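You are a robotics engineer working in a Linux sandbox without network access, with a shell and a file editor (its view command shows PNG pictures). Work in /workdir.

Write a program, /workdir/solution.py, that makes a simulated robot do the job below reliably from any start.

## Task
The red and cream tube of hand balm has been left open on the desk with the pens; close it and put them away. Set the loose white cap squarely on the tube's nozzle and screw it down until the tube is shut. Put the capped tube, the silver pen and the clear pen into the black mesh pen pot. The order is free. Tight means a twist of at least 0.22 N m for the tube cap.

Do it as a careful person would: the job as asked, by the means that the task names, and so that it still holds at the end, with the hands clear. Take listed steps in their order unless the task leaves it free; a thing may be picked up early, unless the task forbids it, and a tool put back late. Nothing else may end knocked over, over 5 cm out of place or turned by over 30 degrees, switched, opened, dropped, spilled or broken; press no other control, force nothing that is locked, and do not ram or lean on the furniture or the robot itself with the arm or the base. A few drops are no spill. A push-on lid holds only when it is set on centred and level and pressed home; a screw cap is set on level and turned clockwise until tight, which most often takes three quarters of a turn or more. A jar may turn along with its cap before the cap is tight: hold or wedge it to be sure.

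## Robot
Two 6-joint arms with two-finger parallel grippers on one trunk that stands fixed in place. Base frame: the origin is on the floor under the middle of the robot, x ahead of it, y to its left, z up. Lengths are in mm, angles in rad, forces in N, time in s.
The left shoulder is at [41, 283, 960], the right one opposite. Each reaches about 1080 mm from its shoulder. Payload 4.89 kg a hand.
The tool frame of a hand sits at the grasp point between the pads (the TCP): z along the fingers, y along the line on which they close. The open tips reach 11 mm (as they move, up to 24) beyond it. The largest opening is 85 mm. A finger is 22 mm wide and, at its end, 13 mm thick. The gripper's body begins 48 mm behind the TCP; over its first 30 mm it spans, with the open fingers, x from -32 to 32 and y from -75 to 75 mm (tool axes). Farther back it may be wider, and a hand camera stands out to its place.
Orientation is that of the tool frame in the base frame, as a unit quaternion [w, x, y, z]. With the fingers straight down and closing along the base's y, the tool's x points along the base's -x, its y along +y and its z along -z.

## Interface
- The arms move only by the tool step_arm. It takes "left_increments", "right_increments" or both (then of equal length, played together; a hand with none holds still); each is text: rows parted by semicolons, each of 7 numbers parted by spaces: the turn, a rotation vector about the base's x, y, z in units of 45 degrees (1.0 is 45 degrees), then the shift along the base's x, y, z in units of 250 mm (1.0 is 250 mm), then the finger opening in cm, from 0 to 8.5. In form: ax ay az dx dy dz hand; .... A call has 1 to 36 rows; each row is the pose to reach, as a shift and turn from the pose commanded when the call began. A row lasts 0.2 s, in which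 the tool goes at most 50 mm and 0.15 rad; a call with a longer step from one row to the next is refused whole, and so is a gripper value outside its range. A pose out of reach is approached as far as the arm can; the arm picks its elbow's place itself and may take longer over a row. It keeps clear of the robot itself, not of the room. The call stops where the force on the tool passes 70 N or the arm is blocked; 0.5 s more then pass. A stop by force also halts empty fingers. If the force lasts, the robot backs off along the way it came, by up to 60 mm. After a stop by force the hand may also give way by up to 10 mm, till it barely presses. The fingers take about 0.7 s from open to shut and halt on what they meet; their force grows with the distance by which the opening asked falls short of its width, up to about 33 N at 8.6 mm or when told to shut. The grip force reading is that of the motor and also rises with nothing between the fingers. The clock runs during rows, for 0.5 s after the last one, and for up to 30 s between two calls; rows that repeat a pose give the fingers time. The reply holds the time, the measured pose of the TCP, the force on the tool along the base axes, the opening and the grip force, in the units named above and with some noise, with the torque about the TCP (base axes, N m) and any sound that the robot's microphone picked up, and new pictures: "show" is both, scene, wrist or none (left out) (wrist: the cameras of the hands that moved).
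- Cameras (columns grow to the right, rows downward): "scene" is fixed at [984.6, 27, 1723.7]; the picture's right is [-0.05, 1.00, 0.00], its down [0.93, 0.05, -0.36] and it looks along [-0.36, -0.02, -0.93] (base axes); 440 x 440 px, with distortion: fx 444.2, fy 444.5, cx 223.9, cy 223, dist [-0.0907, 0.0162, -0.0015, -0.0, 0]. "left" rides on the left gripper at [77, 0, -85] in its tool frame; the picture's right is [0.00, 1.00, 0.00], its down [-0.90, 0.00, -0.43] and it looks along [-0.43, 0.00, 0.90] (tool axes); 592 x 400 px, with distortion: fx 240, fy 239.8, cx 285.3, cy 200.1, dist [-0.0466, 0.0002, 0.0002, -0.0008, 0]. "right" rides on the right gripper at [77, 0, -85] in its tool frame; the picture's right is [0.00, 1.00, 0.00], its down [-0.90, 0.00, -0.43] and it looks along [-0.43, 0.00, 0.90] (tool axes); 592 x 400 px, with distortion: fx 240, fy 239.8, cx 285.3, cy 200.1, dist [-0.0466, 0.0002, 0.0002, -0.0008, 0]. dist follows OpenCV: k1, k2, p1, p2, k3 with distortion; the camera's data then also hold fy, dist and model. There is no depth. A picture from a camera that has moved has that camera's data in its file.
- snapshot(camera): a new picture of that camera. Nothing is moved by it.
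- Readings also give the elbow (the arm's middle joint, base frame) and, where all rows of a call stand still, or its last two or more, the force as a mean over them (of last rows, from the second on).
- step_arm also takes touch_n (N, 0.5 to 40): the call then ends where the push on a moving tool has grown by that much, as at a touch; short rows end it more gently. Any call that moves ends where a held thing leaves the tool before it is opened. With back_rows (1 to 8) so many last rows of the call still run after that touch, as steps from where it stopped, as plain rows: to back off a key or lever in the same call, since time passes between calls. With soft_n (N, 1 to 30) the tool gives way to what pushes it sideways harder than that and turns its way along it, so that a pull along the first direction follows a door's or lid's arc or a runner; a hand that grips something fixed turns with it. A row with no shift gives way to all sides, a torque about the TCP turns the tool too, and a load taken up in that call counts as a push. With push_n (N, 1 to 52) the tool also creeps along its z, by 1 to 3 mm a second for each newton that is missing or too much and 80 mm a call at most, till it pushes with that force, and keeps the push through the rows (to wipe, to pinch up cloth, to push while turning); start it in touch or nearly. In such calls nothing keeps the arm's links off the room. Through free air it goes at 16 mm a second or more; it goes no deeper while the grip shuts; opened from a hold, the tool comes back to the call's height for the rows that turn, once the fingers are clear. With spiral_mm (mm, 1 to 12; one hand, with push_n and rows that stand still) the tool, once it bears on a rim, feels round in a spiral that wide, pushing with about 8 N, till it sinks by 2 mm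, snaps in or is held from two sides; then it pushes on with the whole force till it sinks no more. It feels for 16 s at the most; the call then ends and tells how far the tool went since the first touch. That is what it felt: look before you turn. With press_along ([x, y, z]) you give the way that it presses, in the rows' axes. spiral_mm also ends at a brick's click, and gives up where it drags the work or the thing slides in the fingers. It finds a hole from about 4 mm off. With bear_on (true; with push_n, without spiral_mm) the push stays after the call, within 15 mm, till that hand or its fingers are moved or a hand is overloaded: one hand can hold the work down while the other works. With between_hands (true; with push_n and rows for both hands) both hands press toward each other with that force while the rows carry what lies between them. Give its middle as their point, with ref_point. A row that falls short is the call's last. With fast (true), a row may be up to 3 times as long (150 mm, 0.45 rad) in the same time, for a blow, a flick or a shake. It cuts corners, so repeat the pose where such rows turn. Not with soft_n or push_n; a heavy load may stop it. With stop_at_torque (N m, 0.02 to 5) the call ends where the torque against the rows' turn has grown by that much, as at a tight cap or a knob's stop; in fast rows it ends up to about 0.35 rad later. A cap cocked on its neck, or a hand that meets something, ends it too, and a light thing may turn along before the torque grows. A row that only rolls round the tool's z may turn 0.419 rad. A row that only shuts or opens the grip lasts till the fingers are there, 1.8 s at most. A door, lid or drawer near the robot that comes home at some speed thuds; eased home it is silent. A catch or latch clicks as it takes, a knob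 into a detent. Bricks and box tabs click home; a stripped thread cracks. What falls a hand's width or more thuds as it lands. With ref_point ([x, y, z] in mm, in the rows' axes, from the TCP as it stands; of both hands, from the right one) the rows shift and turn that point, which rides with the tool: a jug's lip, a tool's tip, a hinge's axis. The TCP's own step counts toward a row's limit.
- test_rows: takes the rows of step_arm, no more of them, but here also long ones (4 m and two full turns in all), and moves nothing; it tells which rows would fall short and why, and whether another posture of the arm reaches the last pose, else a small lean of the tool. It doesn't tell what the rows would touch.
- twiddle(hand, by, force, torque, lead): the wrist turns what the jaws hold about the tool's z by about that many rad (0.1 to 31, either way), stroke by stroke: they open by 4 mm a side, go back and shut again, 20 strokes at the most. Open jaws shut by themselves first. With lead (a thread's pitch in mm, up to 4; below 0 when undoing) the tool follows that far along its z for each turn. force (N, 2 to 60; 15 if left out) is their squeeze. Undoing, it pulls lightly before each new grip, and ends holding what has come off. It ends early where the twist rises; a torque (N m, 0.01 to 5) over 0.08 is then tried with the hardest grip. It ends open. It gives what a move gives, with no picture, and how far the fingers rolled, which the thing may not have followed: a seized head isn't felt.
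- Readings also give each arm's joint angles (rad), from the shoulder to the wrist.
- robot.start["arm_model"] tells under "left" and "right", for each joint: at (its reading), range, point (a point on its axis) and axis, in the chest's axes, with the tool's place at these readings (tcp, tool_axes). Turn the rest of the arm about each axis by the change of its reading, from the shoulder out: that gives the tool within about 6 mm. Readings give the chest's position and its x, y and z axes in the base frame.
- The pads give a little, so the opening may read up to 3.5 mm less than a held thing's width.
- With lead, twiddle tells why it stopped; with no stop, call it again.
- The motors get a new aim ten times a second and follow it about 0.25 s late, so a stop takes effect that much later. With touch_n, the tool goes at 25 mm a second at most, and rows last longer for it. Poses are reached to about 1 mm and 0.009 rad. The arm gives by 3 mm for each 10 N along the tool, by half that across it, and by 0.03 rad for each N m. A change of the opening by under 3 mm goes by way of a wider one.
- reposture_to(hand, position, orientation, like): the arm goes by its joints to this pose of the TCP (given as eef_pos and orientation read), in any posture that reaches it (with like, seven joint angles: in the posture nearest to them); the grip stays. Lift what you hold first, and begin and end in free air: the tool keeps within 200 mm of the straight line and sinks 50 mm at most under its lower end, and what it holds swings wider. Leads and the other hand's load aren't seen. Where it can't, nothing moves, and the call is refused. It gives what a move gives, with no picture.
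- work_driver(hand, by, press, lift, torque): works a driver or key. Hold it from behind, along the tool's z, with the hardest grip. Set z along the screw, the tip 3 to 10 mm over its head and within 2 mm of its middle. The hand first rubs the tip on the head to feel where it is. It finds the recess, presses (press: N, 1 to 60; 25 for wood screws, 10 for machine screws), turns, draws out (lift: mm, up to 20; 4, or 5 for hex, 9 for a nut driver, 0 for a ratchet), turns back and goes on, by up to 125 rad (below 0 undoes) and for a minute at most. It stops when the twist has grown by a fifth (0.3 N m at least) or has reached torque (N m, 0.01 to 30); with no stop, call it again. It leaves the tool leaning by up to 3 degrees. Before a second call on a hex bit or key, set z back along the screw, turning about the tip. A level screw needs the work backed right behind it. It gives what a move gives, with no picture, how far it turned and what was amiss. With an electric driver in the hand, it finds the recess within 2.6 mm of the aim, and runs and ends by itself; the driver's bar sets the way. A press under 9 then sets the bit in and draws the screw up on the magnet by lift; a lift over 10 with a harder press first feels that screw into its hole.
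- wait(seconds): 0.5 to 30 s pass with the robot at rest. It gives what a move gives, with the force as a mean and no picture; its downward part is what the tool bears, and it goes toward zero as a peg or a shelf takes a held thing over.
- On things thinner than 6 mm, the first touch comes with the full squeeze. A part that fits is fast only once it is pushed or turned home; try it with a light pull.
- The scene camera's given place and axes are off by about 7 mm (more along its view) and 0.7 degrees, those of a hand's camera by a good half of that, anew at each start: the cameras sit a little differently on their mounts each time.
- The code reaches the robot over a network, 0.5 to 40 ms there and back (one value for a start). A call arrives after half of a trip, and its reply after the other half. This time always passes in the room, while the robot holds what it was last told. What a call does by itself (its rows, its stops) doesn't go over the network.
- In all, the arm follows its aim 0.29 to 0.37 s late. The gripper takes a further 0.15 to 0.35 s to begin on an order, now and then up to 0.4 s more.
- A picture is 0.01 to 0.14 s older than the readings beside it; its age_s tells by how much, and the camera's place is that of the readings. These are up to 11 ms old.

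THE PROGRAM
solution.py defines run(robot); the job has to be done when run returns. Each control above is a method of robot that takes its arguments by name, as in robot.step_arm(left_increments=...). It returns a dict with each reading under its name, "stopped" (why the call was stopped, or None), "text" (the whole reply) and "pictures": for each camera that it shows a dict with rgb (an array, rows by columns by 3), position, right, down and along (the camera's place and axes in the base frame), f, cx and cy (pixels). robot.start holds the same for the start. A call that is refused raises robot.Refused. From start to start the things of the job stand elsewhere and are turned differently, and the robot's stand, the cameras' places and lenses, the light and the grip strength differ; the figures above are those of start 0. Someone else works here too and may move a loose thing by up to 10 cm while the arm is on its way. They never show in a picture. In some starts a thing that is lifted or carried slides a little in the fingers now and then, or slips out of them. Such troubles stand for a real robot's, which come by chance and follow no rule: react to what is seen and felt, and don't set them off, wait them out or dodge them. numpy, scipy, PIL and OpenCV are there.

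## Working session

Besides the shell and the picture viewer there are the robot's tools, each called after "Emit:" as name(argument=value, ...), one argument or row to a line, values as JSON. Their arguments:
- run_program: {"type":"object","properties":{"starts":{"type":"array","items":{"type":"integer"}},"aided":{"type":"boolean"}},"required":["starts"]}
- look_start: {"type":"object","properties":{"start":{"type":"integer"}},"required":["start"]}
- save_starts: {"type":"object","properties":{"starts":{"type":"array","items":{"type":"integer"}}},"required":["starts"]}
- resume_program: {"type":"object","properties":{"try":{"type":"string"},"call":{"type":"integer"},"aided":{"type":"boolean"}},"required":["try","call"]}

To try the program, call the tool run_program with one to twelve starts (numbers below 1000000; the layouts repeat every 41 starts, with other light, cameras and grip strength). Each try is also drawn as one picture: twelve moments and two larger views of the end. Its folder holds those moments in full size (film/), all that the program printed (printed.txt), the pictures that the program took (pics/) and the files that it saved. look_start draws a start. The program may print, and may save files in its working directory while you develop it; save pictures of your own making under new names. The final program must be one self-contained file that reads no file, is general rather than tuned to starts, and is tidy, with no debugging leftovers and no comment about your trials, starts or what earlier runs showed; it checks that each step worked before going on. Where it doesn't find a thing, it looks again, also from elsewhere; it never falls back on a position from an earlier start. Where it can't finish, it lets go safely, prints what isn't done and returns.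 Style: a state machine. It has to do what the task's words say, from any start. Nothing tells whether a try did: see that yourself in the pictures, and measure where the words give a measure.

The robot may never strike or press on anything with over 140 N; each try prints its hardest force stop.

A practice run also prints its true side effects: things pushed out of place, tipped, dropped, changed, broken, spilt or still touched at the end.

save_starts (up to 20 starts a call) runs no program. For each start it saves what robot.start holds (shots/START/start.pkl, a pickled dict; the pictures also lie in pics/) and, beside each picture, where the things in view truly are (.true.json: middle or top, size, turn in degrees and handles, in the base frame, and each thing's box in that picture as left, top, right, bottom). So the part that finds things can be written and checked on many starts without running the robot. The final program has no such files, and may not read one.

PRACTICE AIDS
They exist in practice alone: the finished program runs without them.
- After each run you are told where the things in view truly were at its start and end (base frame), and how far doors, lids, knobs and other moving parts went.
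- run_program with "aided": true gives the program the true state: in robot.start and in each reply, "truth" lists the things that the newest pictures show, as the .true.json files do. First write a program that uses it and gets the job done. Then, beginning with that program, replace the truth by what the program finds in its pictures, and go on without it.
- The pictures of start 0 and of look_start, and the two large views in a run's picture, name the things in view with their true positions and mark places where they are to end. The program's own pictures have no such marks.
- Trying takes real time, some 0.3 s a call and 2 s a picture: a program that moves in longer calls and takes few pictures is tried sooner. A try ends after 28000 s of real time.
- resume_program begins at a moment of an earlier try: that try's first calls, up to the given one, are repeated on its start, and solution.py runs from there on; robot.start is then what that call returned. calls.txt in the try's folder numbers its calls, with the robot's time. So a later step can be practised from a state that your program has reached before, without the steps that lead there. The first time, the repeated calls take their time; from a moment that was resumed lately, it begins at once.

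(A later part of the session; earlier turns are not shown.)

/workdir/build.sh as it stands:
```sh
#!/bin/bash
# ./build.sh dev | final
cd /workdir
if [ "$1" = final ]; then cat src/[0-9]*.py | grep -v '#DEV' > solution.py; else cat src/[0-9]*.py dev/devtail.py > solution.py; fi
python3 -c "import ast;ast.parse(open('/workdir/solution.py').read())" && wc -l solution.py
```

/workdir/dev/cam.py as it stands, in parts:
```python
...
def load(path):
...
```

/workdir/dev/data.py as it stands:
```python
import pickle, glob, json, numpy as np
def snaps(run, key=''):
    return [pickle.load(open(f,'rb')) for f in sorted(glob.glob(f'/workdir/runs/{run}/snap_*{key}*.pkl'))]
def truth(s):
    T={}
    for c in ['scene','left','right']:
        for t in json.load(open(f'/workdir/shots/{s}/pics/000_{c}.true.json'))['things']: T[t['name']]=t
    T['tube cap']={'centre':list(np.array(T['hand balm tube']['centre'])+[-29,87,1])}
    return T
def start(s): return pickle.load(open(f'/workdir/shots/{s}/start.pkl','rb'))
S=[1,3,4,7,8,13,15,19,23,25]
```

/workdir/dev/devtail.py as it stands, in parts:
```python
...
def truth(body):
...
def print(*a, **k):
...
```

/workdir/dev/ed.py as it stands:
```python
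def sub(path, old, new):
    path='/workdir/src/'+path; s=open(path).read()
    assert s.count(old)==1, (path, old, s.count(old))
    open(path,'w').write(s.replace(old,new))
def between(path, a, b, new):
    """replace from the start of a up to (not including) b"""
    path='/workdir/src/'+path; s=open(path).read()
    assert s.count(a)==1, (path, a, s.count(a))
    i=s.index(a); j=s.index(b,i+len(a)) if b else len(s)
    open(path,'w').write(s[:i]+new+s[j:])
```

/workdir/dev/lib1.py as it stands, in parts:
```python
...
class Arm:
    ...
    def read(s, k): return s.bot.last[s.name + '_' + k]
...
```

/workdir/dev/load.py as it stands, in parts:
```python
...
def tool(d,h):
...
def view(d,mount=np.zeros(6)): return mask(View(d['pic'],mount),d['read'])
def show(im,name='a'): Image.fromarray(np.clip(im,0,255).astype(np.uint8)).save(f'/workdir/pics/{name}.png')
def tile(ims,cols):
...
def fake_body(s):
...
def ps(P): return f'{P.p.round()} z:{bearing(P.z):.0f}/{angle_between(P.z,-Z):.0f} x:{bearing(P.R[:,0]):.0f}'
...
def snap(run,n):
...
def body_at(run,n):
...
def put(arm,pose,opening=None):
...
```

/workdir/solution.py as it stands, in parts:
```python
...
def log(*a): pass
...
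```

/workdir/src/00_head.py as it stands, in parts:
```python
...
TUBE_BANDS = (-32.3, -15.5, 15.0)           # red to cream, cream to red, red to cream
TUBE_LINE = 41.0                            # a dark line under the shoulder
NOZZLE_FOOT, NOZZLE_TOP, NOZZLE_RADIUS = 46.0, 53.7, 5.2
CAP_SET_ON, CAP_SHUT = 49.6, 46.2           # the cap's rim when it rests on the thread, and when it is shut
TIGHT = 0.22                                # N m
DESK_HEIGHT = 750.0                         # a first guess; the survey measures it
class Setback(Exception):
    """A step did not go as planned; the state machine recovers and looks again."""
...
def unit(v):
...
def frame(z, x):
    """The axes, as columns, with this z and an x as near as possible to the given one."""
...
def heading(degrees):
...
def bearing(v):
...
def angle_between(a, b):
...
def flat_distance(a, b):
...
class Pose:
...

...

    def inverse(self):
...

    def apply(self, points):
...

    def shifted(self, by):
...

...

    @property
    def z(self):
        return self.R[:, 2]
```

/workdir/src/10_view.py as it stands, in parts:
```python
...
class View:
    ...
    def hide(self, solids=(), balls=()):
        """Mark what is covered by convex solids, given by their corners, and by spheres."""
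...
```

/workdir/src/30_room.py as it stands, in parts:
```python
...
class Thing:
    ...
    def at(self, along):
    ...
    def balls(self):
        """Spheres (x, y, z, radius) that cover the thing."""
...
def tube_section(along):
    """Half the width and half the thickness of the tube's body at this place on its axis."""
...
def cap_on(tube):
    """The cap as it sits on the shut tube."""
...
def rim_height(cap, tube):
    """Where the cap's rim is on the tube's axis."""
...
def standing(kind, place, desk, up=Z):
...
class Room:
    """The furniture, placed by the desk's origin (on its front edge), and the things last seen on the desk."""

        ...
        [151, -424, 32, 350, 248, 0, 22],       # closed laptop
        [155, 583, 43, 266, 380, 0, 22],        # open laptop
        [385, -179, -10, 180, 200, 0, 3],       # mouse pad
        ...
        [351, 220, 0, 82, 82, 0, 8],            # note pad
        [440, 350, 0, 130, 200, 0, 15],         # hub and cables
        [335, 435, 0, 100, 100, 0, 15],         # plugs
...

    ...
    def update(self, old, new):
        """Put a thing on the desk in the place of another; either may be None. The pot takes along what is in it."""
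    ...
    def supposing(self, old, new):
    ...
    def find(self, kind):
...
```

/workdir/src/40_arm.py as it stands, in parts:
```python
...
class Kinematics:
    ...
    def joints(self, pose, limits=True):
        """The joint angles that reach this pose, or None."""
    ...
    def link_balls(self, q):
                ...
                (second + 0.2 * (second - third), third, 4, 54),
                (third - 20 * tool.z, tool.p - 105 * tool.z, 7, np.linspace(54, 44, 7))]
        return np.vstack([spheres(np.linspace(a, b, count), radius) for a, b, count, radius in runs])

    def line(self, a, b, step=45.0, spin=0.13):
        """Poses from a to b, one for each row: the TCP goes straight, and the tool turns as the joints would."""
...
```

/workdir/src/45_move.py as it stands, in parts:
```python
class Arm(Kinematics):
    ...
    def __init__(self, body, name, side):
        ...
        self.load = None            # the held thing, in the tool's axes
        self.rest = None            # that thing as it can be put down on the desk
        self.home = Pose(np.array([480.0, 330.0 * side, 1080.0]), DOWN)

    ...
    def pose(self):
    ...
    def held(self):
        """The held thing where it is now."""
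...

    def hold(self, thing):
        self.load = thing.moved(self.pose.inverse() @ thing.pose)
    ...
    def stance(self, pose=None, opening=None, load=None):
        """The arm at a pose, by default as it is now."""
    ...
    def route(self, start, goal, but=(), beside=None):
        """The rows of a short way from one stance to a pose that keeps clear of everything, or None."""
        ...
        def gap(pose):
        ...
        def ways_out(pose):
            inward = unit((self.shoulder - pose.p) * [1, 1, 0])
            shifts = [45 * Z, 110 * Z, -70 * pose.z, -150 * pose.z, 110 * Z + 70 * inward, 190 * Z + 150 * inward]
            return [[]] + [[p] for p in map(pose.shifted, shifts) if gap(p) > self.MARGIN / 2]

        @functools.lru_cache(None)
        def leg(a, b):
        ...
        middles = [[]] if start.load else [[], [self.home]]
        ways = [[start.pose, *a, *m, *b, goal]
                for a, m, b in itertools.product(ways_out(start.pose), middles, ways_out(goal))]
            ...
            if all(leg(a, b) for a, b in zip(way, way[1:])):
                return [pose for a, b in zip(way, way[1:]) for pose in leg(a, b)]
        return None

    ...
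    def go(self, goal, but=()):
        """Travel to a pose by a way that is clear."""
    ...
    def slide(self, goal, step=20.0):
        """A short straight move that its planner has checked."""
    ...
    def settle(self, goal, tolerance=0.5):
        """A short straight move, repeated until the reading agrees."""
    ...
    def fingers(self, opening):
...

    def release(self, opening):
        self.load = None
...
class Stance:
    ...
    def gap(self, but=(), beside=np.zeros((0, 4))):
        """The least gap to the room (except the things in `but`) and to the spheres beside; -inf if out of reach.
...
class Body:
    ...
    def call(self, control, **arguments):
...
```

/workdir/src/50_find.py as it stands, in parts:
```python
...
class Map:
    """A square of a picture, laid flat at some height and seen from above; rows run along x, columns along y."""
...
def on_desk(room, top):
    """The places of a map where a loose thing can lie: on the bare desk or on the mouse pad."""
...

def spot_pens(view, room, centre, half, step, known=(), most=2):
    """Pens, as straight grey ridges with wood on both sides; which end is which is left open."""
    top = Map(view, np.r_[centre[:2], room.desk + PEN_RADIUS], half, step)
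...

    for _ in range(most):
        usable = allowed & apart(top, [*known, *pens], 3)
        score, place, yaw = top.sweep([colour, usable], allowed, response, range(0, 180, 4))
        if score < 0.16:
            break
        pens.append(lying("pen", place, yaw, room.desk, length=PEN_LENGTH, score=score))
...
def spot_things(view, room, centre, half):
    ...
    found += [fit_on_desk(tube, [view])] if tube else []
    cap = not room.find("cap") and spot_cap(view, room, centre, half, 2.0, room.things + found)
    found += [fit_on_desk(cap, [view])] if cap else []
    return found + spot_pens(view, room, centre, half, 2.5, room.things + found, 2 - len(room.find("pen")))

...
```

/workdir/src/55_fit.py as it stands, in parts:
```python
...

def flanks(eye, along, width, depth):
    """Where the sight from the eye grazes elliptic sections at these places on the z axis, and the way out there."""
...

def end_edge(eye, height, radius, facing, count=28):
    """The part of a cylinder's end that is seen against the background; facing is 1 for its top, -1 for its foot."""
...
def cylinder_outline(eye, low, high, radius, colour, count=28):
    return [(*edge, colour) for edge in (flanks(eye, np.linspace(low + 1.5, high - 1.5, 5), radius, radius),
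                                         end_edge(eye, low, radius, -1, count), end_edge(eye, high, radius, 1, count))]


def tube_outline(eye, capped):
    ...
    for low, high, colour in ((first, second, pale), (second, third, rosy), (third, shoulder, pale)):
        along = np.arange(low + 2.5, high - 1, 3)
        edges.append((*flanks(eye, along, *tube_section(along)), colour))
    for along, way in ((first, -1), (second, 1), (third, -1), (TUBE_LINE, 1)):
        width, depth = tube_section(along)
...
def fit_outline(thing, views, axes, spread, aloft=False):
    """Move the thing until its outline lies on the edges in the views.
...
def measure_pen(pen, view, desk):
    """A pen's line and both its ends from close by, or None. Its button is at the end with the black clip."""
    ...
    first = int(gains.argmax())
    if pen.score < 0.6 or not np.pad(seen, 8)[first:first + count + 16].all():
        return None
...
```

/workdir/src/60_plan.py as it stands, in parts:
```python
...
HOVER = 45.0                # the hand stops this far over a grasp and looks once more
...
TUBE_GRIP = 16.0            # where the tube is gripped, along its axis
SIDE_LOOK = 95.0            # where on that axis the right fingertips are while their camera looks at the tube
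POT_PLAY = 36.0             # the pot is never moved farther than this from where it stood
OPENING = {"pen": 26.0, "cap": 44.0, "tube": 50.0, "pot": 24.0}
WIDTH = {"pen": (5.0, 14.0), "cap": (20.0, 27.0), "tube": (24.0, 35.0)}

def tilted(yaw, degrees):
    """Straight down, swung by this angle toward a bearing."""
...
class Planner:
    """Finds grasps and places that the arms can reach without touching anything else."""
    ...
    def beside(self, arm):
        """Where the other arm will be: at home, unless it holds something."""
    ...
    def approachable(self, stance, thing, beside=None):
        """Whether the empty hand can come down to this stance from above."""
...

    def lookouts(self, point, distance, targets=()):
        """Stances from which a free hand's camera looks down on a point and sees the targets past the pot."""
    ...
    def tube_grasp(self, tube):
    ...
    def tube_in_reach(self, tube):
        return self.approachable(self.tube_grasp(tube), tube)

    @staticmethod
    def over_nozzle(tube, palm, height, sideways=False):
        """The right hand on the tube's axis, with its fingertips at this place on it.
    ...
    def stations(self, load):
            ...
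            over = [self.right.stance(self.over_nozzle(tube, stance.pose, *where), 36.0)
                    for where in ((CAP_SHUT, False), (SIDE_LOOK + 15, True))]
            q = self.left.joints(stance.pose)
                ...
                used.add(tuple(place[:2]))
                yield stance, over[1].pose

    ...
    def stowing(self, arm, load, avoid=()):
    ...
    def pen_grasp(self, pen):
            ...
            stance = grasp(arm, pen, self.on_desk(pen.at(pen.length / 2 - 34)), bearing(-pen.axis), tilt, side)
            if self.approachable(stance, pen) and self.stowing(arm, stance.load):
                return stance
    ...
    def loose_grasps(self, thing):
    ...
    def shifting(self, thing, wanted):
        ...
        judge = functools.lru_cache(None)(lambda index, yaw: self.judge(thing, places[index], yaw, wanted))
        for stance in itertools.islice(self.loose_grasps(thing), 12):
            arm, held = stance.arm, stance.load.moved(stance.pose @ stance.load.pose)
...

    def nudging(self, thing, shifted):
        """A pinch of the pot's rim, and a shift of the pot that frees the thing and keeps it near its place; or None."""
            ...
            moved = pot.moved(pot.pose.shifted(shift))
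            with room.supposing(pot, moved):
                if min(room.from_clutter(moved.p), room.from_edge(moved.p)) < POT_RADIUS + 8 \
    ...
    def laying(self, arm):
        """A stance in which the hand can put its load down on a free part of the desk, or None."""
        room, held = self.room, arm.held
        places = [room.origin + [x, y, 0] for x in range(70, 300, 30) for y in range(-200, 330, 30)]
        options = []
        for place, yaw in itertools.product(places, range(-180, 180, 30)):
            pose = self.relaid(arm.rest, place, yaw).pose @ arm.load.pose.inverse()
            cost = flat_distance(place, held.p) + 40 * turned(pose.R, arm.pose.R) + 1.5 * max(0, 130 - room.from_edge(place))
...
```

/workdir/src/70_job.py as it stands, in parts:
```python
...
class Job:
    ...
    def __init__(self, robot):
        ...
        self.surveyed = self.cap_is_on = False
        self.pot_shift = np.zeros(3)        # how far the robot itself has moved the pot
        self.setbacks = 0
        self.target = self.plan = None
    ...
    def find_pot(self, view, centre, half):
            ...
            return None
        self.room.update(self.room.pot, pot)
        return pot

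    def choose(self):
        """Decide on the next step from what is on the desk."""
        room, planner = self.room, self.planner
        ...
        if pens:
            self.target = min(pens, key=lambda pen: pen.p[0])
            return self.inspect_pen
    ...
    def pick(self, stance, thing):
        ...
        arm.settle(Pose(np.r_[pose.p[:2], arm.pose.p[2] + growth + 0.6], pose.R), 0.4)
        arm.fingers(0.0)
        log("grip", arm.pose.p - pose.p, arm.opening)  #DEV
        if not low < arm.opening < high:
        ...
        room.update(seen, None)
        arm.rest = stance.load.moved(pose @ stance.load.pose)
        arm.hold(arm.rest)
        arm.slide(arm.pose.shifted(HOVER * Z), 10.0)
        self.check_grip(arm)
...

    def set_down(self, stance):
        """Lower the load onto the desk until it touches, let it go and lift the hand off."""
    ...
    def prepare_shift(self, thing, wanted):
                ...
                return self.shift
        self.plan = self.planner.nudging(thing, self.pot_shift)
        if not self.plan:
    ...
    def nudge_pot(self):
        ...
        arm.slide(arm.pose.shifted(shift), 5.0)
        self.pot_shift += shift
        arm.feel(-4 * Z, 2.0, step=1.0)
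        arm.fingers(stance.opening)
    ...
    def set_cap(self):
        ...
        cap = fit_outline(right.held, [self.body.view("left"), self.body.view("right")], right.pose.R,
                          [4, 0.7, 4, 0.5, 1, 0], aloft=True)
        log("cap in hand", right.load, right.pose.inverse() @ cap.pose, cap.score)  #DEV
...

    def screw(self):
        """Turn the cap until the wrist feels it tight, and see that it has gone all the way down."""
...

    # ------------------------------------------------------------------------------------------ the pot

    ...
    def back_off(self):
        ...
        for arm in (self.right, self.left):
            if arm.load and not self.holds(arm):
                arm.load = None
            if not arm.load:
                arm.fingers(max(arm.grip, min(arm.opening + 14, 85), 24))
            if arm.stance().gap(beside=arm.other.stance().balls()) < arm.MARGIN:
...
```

```bash
cd /workdir/dev; cat > t27.py <<'EOF'
from load import *
ims=[]
for R,n in (('014_start4',189),('014_start1',175)):
    d=snap(R,n); room=Room(d['state']['room'][0]); m=Map(d['view'],room.origin+[200,80,4.5],460,1.15)
    im=np.clip(m.rgb*1.5,0,255); ok=on_desk(room,m); edge=ok^ndimage.binary_erosion(ok); im[edge]=(0,255,0)
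    ims.append(im[::-1,::-1][150:-200])
show(tile(ims,1))
EOF
python3 t27.py
```

```text
(no output)
```

View /workdir/pics/a.png

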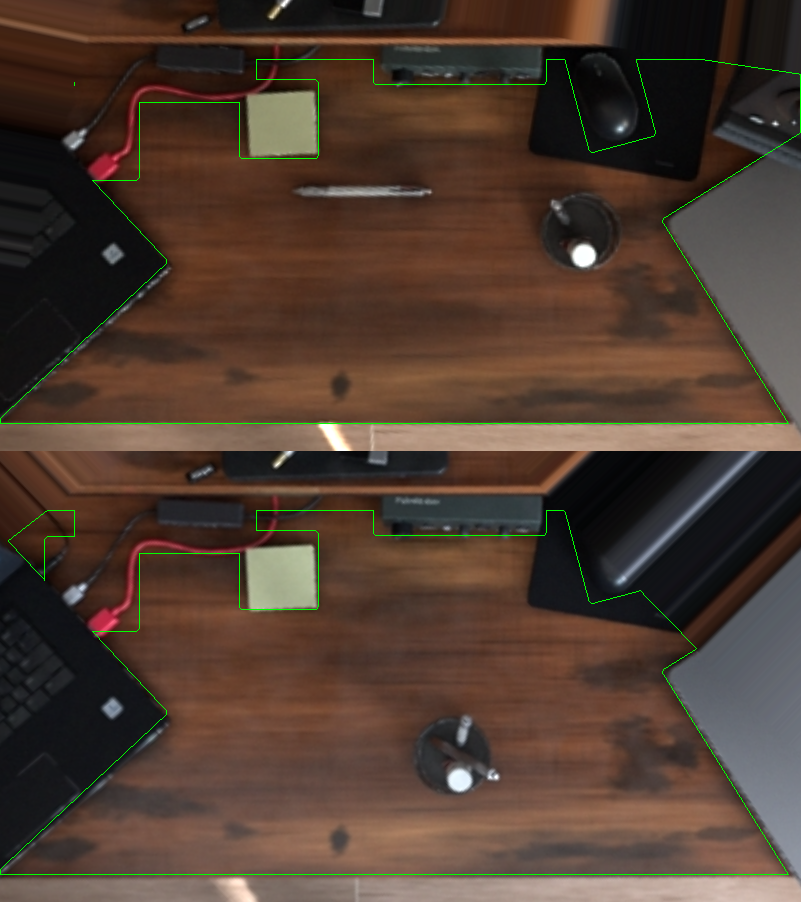

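```bash
cd /workdir/dev; python3 - <<'EOF'
from ed import *
sub('30_room.py','[155, 583, 43, 266, 380, 0, 22],','[155, 583, 43, 286, 384, 0, 22],')
sub('30_room.py','[440, 350, 0, 130, 200, 0, 15], ','[440, 315, 0, 130, 270, 0, 15], ')
sub('40_arm.py','np.linspace(54, 44, 7)','np.linspace(56, 49, 7)')
sub('40_arm.py','def line(self, a, b, step=45.0, spin=0.13):','def line(self, a, b, step=26.0, spin=0.12):')
sub('45_move.py','''                return [pose for a, b in zip(way, way[1:]) for pose in leg(a, b)]
''','''                return [pose for a, b in zip(way, way[1:]) for pose in leg(a, b) + [b]]
''')
between('55_fit.py','def flanks(','def end_edge','''def flanks(eye, along, section):
    """Where the sight from the eye grazes a body at these places on its z axis, and the way out there.

    section(along) gives the half axes of the body's elliptic section.
    """
    (width, depth), (next_width, next_depth) = section(along), section(along + 1)
    u, v, level = eye[0] / width, eye[1] / depth, np.ones((2, len(along)))
    for _ in range(5):
        angles = np.arctan2(v, u) + [[-1], [1]] * np.arccos(np.clip(level / np.hypot(u, v), -0.99, 0.99))
        c, s = np.cos(angles), np.sin(angles)
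        taper = c * c * (next_width / width - 1) + s * s * (next_depth / depth - 1)
        level = (level + 1 + (eye[2] - along) * taper) / 2
    points = np.stack([width * c, depth * s, np.broadcast_to(along, c.shape)], -1).reshape(-1, 3)
    return points, unit(np.stack([c / width, s / depth, 0 * c], -1).reshape(-1, 3))


''')
sub('55_fit.py','''    return [(*edge, colour) for edge in (flanks(eye, np.linspace(low + 1.5, high - 1.5, 5), radius, radius),
                                         end_edge(eye, low, radius, -1, count), end_edge(eye, high, radius, 1, count))]
''','''    sides = flanks(eye, np.linspace(low + 1.5, high - 1.5, 5), lambda _: (radius, radius))
    ends = end_edge(eye, low, radius, -1, count), end_edge(eye, high, radius, 1, count)
    return [(*edge, colour) for edge in (sides, *ends)]
''')
sub('55_fit.py','''        along = np.arange(low + 2.5, high - 1, 3)
        edges.append((*flanks(eye, along, *tube_section(along)), colour))
''','''        edges.append((*flanks(eye, np.arange(low + 2.5, high - 1, 3), tube_section), colour))
''')
EOF
cat > t28.py <<'EOF'
import load
from load import *
runs=(('014_start25',80),('014_start25',122),('014_start25',175),('014_start4',95),('014_start1',76),('014_start16',120))
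for line,sh in ((41,42.5),(42,42.5),(42.5,43)):
  load.TUBE_LINE=line; load.TUBE_SHOULDER=sh; print(line,sh)
  for R,n in runs:
    side,l=snap(R,n),snap(R,n+1); T={t['name']:t for t in side['truth']+l['truth']}['hand balm tube']
    if side['right']: side['view'].hide(balls=side['right'].balls())
    L=tool(l,'left'); tb=fit_outline(l['left'],[l['view'],side['view']],L.R,[5,1,4,2,6,2],True)
    print(' ',R,n,'err',L.R.T@(T['centre']-tb.p),'tilt',T['tilt'],round(angle_between(tb.axis,Z),1),'s',round(tb.score,2),'nozzle',L.inverse().apply(tb.at(50)))
EOF
python3 t28.py
```

```text
41 42.5
  014_start25 80 err [0.64 0.47 0.43] tilt 16 18.0 s 0.77 nozzle [34.64 -0.65 22.58]
  014_start25 122 err [-0.11  0.75  1.03] tilt 21 23.0 s 0.69 nozzle [34.73 -2.25 23.28]
  014_start25 175 err [0.17 1.02 1.25] tilt 21 23.0 s 0.74 nozzle [32.29 -1.72 22.12]
  014_start4 95 err [-0.05  1.28 -1.21] tilt 17 17.0 s 0.76 nozzle [33.32 -0.7  22.91]
  014_start1 76 err [ 0.28  0.05 -1.77] tilt 6 7.1 s 0.72 nozzle [32.64 -0.24 24.21]
  014_start16 120 err [-0.85 -0.07 -1.76] tilt 22 22.6 s 0.81 nozzle [30.82 -0.15 24.26]
42 42.5
  014_start25 80 err [0.66 0.47 0.44] tilt 16 18.0 s 0.8 nozzle [34.62 -0.65 22.59]
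  014_start25 122 err [0.39 0.68 0.7 ] tilt 21 22.0 s 0.72 nozzle [34.35 -2.28 22.74]
  014_start25 175 err [0.73 0.94 0.78] tilt 21 22.0 s 0.73 nozzle [31.84 -1.71 21.71]
  014_start4 95 err [ 0.16  1.2  -1.93] tilt 17 15.6 s 0.78 nozzle [33.24 -0.74 22.46]
  014_start1 76 err [ 0.33  0.05 -1.83] tilt 6 6.9 s 0.78 nozzle [32.6  -0.24 24.12]
  014_start16 120 err [-0.62 -0.13 -2.36] tilt 22 21.3 s 0.86 nozzle [30.73 -0.16 23.72]
42.5 43
  014_start25 80 err [0.99 0.41 0.09] tilt 16 17.4 s 0.8 nozzle [34.36 -0.65 22.43]
  014_start25 122 err [0.6  0.66 0.61] tilt 21 21.5 s 0.72 nozzle [34.18 -2.28 22.42]
  014_start25 175 err [1.02 0.94 0.57] tilt 21 21.5 s 0.73 nozzle [31.61 -1.76 21.48]
  014_start4 95 err [ 0.49  1.2  -2.24] tilt 17 14.9 s 0.79 nozzle [32.97 -0.74 22.14]
  014_start1 76 err [ 0.64  0.07 -2.02] tilt 6 6.5 s 0.79 nozzle [32.35 -0.25 23.88]
  014_start16 120 err [-0.24 -0.16 -2.96] tilt 22 20.3 s 0.86 nozzle [30.45 -0.17 23.43]
```

```bash
cd /workdir/dev; python3 - <<'EOF'
from ed import *
sub('00_head.py','TUBE_LINE = 41.0','TUBE_LINE = 42.0')
sub('70_job.py','[4, 0.7, 4, 0.5, 1, 0], aloft=True)','[4, 0.1, 4, 0.3, 1, 0], aloft=True)')
sub('70_job.py','''        arm.rest = stance.load.moved(pose @ stance.load.pose)
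        arm.hold(arm.rest)
''','''        arm.hold(stance.load.moved(pose @ stance.load.pose))
        arm.rest = arm.pose
''')
sub('45_move.py','''        self.rest = None            # that thing as it can be put down on the desk
''','''        self.rest = None            # a pose of the hand in which that thing is on the desk
''')
sub('45_move.py','''    def hold(self, thing):''','''    @property
    def holds(self):
        return self.load is not None and self.opening > 4

    def check_grip(self):
        if not self.holds:
            raise Setback(f"the {self.load.kind} has slipped out")

    def hold(self, thing):''')
sub('45_move.py','''    def release(self, opening):''','''    def clasp(self, thing, widths):
        """Shut the fingers on a thing, and check that they feel its width."""
        self.fingers(0.0)
        log("grip", self.opening)  #DEV
        if not widths[0] < self.opening < widths[1]:
            raise Setback(f"the {self.name} fingers missed the {thing.kind}")
        self.hold(thing)

    def release(self, opening):''')
between('70_job.py','''        arm.fingers(0.0)
        log("grip"''','    def set_down','''        arm.clasp(stance.load.moved(pose @ stance.load.pose), (low, high))
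        arm.rest = arm.pose
        room.update(seen, None)
        arm.slide(arm.pose.shifted(HOVER * Z), 10.0)
        arm.check_grip()

''')
import re
p='/workdir/src/70_job.py'; s=open(p).read()
s=re.sub(r'self\.check_grip\(((?:self\.)?\w+)\)',r'\1.check_grip()',s); s=s.replace('if arm.load and not self.holds(arm):\n                arm.load = None\n            if not arm.load:\n                arm.fingers(','if not arm.holds:\n                arm.release('); open(p,'w').write(s)
sub('60_plan.py','''        room, held = self.room, arm.held
''','''        room, held, resting = self.room, arm.held, arm.load.moved(arm.rest @ arm.load.pose)
''')
p='/workdir/src/60_plan.py'; s=open(p).read(); s=s.replace('self.relaid(arm.rest,','self.relaid(resting,'); open(p,'w').write(s)
between('70_job.py','    def screw(self):','    # ------------------------------------------------------------------------------------------ the pot','''    def turn_cap(self, torque):
        """Turn the cap clockwise, stroke by stroke, until the wrist feels this twist. The fingers end open."""
        self.right.load, self.right.grip = None, 36.0
        for _ in range(3):
            stopped = self.body.call("twiddle", hand="right", by=7.0, force=15, torque=torque, lead=3.2)["stopped"]
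            log("twiddle", stopped, self.body.readings.get("fingers rolled"), self.body.readings.get("strokes"), self.left.opening, truth(self.body))  #DEV
            self.left.check_grip()
            if stopped:
                break
        if "torque" not in (stopped or ""):
            raise Setback("the cap did not get tight")

    def around_cap(self, height, sideways=False):
        """Bring the open right fingers down beside the cap, to this far over its rim."""
        self.right.settle(self.planner.over_nozzle(self.left.held, self.left.pose, CAP_SHUT + height, sideways))

    def screw(self):
        """Run the cap down the thread until it is snug, and see that it has gone all the way."""
        left, right = self.left, self.right
        if not right.load:
            right.fingers(40.0)
            self.around_cap(25)
            self.around_cap(3)
        self.body.view("left")  #DEV
        self.cap_is_on = left.load.capped = True
        self.turn_cap(SNUG)
        self.around_cap(8)
        views = [self.body.view("left"), self.body.view("right")]
        self.measure_tube(views)
        cap = fit_outline(cap_on(left.held), views, left.held.pose.R, [1.5, 1.5, 4, 0.5, 0.5, 0], aloft=True)
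        log("shut", rim_height(cap, left.held), cap.score, left.held.pose.inverse().apply(cap.p))  #DEV
        return self.regrip

    def take_over(self, sideways=False):
        """The right hand takes the tube by its cap, and the left one opens."""
        left, right = self.left, self.right
        self.around_cap(5, sideways)
        right.clasp(left.held, WIDTH["cap"])
        right.rest = Pose(self.room.origin + 85 * Z, frame(tilted(0, 50), Z))
        left.release(OPENING["tube"])

    def regrip(self):
        """Give the tube a quarter turn in the left hand: held by its flat sides, it can't turn along with the cap."""
        left, right, tube = self.left, self.right, self.left.held
        self.take_over(sideways=True)
        flat = tube.moved(Pose(left.pose.apply(FLAT_GRIP), frame(tube.axis, left.pose.z)))
        right.settle(self.planner.over_nozzle(flat, left.pose, CAP_SHUT + 5))
        right.check_grip()
        left.clasp(right.held, WIDTH["flat"])
        return self.tighten

    def tighten(self):
        """Turn the cap tight, then pass the tube to the right hand."""
        left = self.left
        self.body.view("left")  #DEV
        self.turn_cap(TIGHT + 0.09)
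        self.take_over()
        left.slide(left.pose.shifted(-55 * left.pose.z))
        left.go(left.home)
        return self.stow

''')
sub('60_plan.py','"tube": (24.0, 35.0)}','"tube": (24.0, 35.0), "flat": (8.0, 22.0)}')
sub('60_plan.py','''SIDE_LOOK =''','''FLAT_GRIP = (0.0, 0.0, 8.0)     # the tube's middle in the left hand's axes, when it is held by its flat sides
SIDE_LOOK =''')
sub('60_plan.py','((CAP_SHUT, False), (SIDE_LOOK + 15, True))','((CAP_SHUT, False), (CAP_SHUT, True), (SIDE_LOOK + 15, True))')
sub('00_head.py','TIGHT = 0.22                                # N m','SNUG, TIGHT = 0.1, 0.22                     # N m')
# pens
sub('50_find.py','''def spot_pens(view, room, centre, half, step, known=(), most=2):
    """Pens, as straight grey ridges with wood on both sides; which end is which is left open."""''','''def spot_pens(view, room, centre, half, step, known):
    """Pens, as straight grey ridges with wood on both sides; which end is which is left open.

    A faint or partly hidden ridge only counts while a pen is unaccounted for.
    """''')
sub('50_find.py','''    for _ in range(most):
''','''    listed = len(room.find("pen"))
    for count in range(listed, 2):
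''')
sub('50_find.py','''        if score < 0.16:
''','''        if score < (0.17 if count + sum(thing.kind == "pen" for thing in room.stowed) < 2 else 0.33):
''')
sub('50_find.py',', room.things + found, 2 - len(room.find("pen")))',', room.things + found)')
sub('55_fit.py','if pen.score < 0.6 or','if pen.score < 0.75 or')
sub('70_job.py','min(pens, key=lambda pen: pen.p[0])','min(pens, key=lambda pen: pen.p[0] - 400 * min(pen.score, 0.3))')
# pot anchors
sub('70_job.py','''        self.pot_shift = np.zeros(3)        # how far the robot itself has moved the pot
''','''        self.pot_place = None               # where the pot stood before the robot moved it
''')
sub('70_job.py','''        self.pot_shift += shift
''','')
sub('70_job.py','self.planner.nudging(thing, self.pot_shift)','self.planner.nudging(thing, self.pot_place)')
sub('70_job.py','''        self.room.update(self.room.pot, pot)
        return pot
''','''        self.room.update(self.room.pot, pot)
        if self.pot_place is None or flat_distance(pot.p, self.pot_place) > POT_PLAY + 8:
            self.pot_place = pot.p
        return pot
''')
between('60_plan.py','    def nudging(','            with room.supposing(pot, moved)','''    def nudging(self, thing, origin):
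        """A pinch of the pot's rim, and a shift of the pot that frees the thing and stays near origin; or None."""
        room, pot = self.room, self.room.pot
        away = bearing(pot.p - thing.p)
        for swing in (0, 35, -35, 70, -70, 105, -105):
            offset = pot.p + POT_PLAY * heading(away + swing) - origin
            moved = standing("pot", origin + offset * min(1, POT_PLAY / np.linalg.norm(offset)), room.desk)
            shift = moved.p - pot.p
''')
sub('60_plan.py','POT_PLAY = 36.0 ','POT_PLAY = 38.0 ')
EOF
cat > t29.py <<'EOF'
from load import *
b,P,d=body_at('014_start25',273); room=b.room; pen=room.things[0]; pen=measure_pen(pen,d['view'],room.desk); room.things=[pen]
put(b.left,b.left.home)
t=time.time(); r=P.shifting(pen,P.pen_grasp); print(time.time()-t, r and (r[0].arm.name,ps(r[0].pose)), room.pot.p)
g=r[0].shifted(HOVER*Z); g.load=None; arm=g.arm
inward=unit((arm.shoulder-g.pose.p)*[1,1,0])
for s in [0*Z,45*Z,110*Z,-70*g.pose.z,-150*g.pose.z,110*Z+70*inward,190*Z+150*inward]: print(s,g.shifted(s).gap())
print(ps(arm.pose),arm.route(arm.stance(arm.home,26),g.pose) is not None)
EOF
python3 t29.py
```

```text
3.5243356227874756 ('right', '[1031.  -54.  777.] z:50/40 x:50') [ 882.47 -123.23  752.47]
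[0. 0. 0.] 12.31971905921555
[ 0.  0. 45.] 23.375143806277585
[  0.   0. 110.] -inf
[-28.75 -34.61  53.62] -0.8906191561515424
[-61.61 -74.16 114.91] 22.341264520377567
[-65.5 -24.7 110. ] 24.04218313816588
[-140.35  -52.93  190.  ] 69.19341086008993
[ 480. -331. 1081.] z:180/0 x:180 False
```

```bash
cd /workdir/dev; cat >> t29.py <<'EOF'
for s in [45*Z,110*Z+70*inward,190*Z+150*inward]:
    print([round(replace(g,pose=p).gap()) if np.isfinite(replace(g,pose=p).gap()) else None for p in arm.line(g.pose,g.pose.shifted(s))],[round(replace(g,pose=p).gap()) if np.isfinite(replace(g,pose=p).gap()) else None for p in arm.line(arm.home,g.pose.shifted(s))])
print(arm.joints(g.pose), arm.joints(arm.home))
EOF
python3 t29.py | tail -4
```

```text
[19, 23] [347, 334, 322, 312, 303, 286, 262, 238, 215, 193, 171, 150, 129, 109, 91, 74, 51, 28, 12, 7, -2, -1, -3, -3, 3, 23]
[9, 6, 1, 4, 10, 24] [348, 336, 326, 317, 309, 286, 262, 239, 217, 196, 176, 158, 141, 119, 95, 72, 51, 33, 19, 1, 17, 24]
[7, -1, 2, -5, 11, 17, 23, 33, 50, 69] [352, 344, 337, 331, 326, 311, 292, 274, 256, 240, 224, 210, 196, 184, 158, 140, 124, 109, 94, 80, 69]
[0.13 1.46 0.25 2.26 1.12 2.52] [-0.11 -0.19  1.9   1.71  1.57 -0.11]
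```

```bash
cd /workdir/dev; python3 - <<'EOF'
from ed import *
between('45_move.py','            shifts = [45 * Z','        @functools','''            up, back, off = map(pose.shifted, (45 * Z, -70 * pose.z, 200 * Z + 130 * inward))
            further = map(pose.shifted, (110 * Z, -150 * pose.z, 110 * Z + 70 * inward))
            ways = [[up], [back], [off], [up, off], *([p] for p in further)]
            return [[]] + [way for way in ways if min(map(gap, way)) > self.MARGIN / 2]

''')
sub('45_move.py','*a, *m, *b, goal]','*a, *m, *b[::-1], goal]')
sub('60_plan.py','''    def lookouts(''','''    def has_way(self, stance):
        """Whether the empty hand can travel from home to the place over this stance."""
        arm = stance.arm
        return arm.route(arm.stance(arm.home, stance.opening), stance.pose.shifted(HOVER * Z), beside=self.beside(arm))

    def lookouts(''')
sub('60_plan.py','if self.approachable(stance, pen) and self.stowing(arm, stance.load):','if self.approachable(stance, pen) and self.stowing(arm, stance.load) and self.has_way(stance):')
sub('60_plan.py','for stance in itertools.islice(self.loose_grasps(thing), 12):','for stance in filter(self.has_way, itertools.islice(self.loose_grasps(thing), 16)):')
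sub('60_plan.py','''        return self.approachable(self.tube_grasp(tube), tube)
''','''        stance = self.tube_grasp(tube)
        return self.approachable(stance, tube) and self.has_way(stance)
''')
EOF
python3 t29.py | head -9 | tail -1;  (python3 t17.py 0 2 3 5 6 7 8 > /tmp/a.txt 2>&1 &) ; python3 t17.py 9 10 11 12 13 14 23 > /tmp/b.txt 2>&1; sleep 5; cat /tmp/a.txt /tmp/b.txt | grep -o -E '^[0-9]+: tube \w+|NO SHIFT|\([0-9]+s\)|Error.*' | tr '\n' ' '; cd ..; ./build.sh dev
```

```text
[ 480. -331. 1081.] z:180/0 x:180 True
Error: 'NoneType' object is not subscriptable 1894 solution.py
```

```bash
cd /workdir/dev; tail -5 /tmp/a.txt /tmp/b.txt | cut -c1-200; cat > t30.py <<'EOF'
from load import *
b=fake_body(0); P=Planner(b); room=b.room; tube,cap,*pens=room.things
g=P.tube_grasp(tube)
st=b.left.stance(Pose(np.array([790,100,857.]),frame(tilted(-107,90),Z)),30,g.load); tb=g.load.moved(st.pose@g.load.pose)
print(st.gap())
for w in ((CAP_SHUT,False),(CAP_SHUT,True),(110,True)):
    o=b.right.stance(P.over_nozzle(tb,st.pose,*w),36.); print(o.gap(), o.gap(beside=replace(st,load=None).balls()))
print(len(list(P.stations(g.load))))
EOF
python3 t30.py
```

```text
22.79855739969949
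134.60096760960107 21.30091091534925
130.51585282167864 12.67876379337383
173.52991064737924 54.26923948676171
37tail: option used in invalid context -- 5
```

```bash
tail -n 6 /tmp/a.txt | cut -c1-200; tail -n 6 /tmp/b.txt | cut -c1-200
```

```text
Traceback (most recent call last):
  File "/workdir/dev/t17.py", line 8, in <module>
    room.things=room.things[1:]; c=P.capping(cap,g.load); msg.append(f'wait {(c[0].pose.p-c[2].pose.p)[:2]} cap {cap.p[:2]}'); c=c[2:]
                                                                              ~^^^
TypeError: 'NoneType' object is not subscriptable
Traceback (most recent call last):
  File "/workdir/dev/t17.py", line 8, in <module>
    room.things=room.things[1:]; c=P.capping(cap,g.load); msg.append(f'wait {(c[0].pose.p-c[2].pose.p)[:2]} cap {cap.p[:2]}'); c=c[2:]
                                                                              ~^^^
TypeError: 'NoneType' object is not subscriptable
```

```bash
cd /workdir/dev; sed -i 's/yield stance, over\[1\].pose/yield stance, over[-1].pose/' ../src/60_plan.py; (python3 t17.py 0 2 3 5 6 7 8 > /tmp/a.txt 2>&1 &) ; python3 t17.py 9 10 11 12 13 14 23 > /tmp/b.txt 2>&1; sleep 5; cat /tmp/a.txt /tmp/b.txt | grep -o -E '^[0-9]+: tube \w+|NO SHIFT|\([0-9]+s\)|Error.*' | tr '\n' ' '; cd ..; ./build.sh dev
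```

```text
0: tube True (2s) (3s) (1s) 2: tube True (2s) (6s) (5s) 3: tube True (2s) (1s) (6s) 5: tube True (2s) (6s) (1s) 6: tube True (2s) (7s) (1s) 7: tube True (2s) (4s) (1s) 8: tube True (3s) (1s) (37s) 9: tube True (2s) (34s) (6s) 10: tube True (2s) (5s) (17s) 11: tube True (2s) (3s) (1s) 12: tube True (2s) (1s) (7s) 13: tube True (2s) (22s) (1s) 14: tube True (2s) (7s) (1s) 23: tube True (2s) (29s) (1s) 1894 solution.py
```

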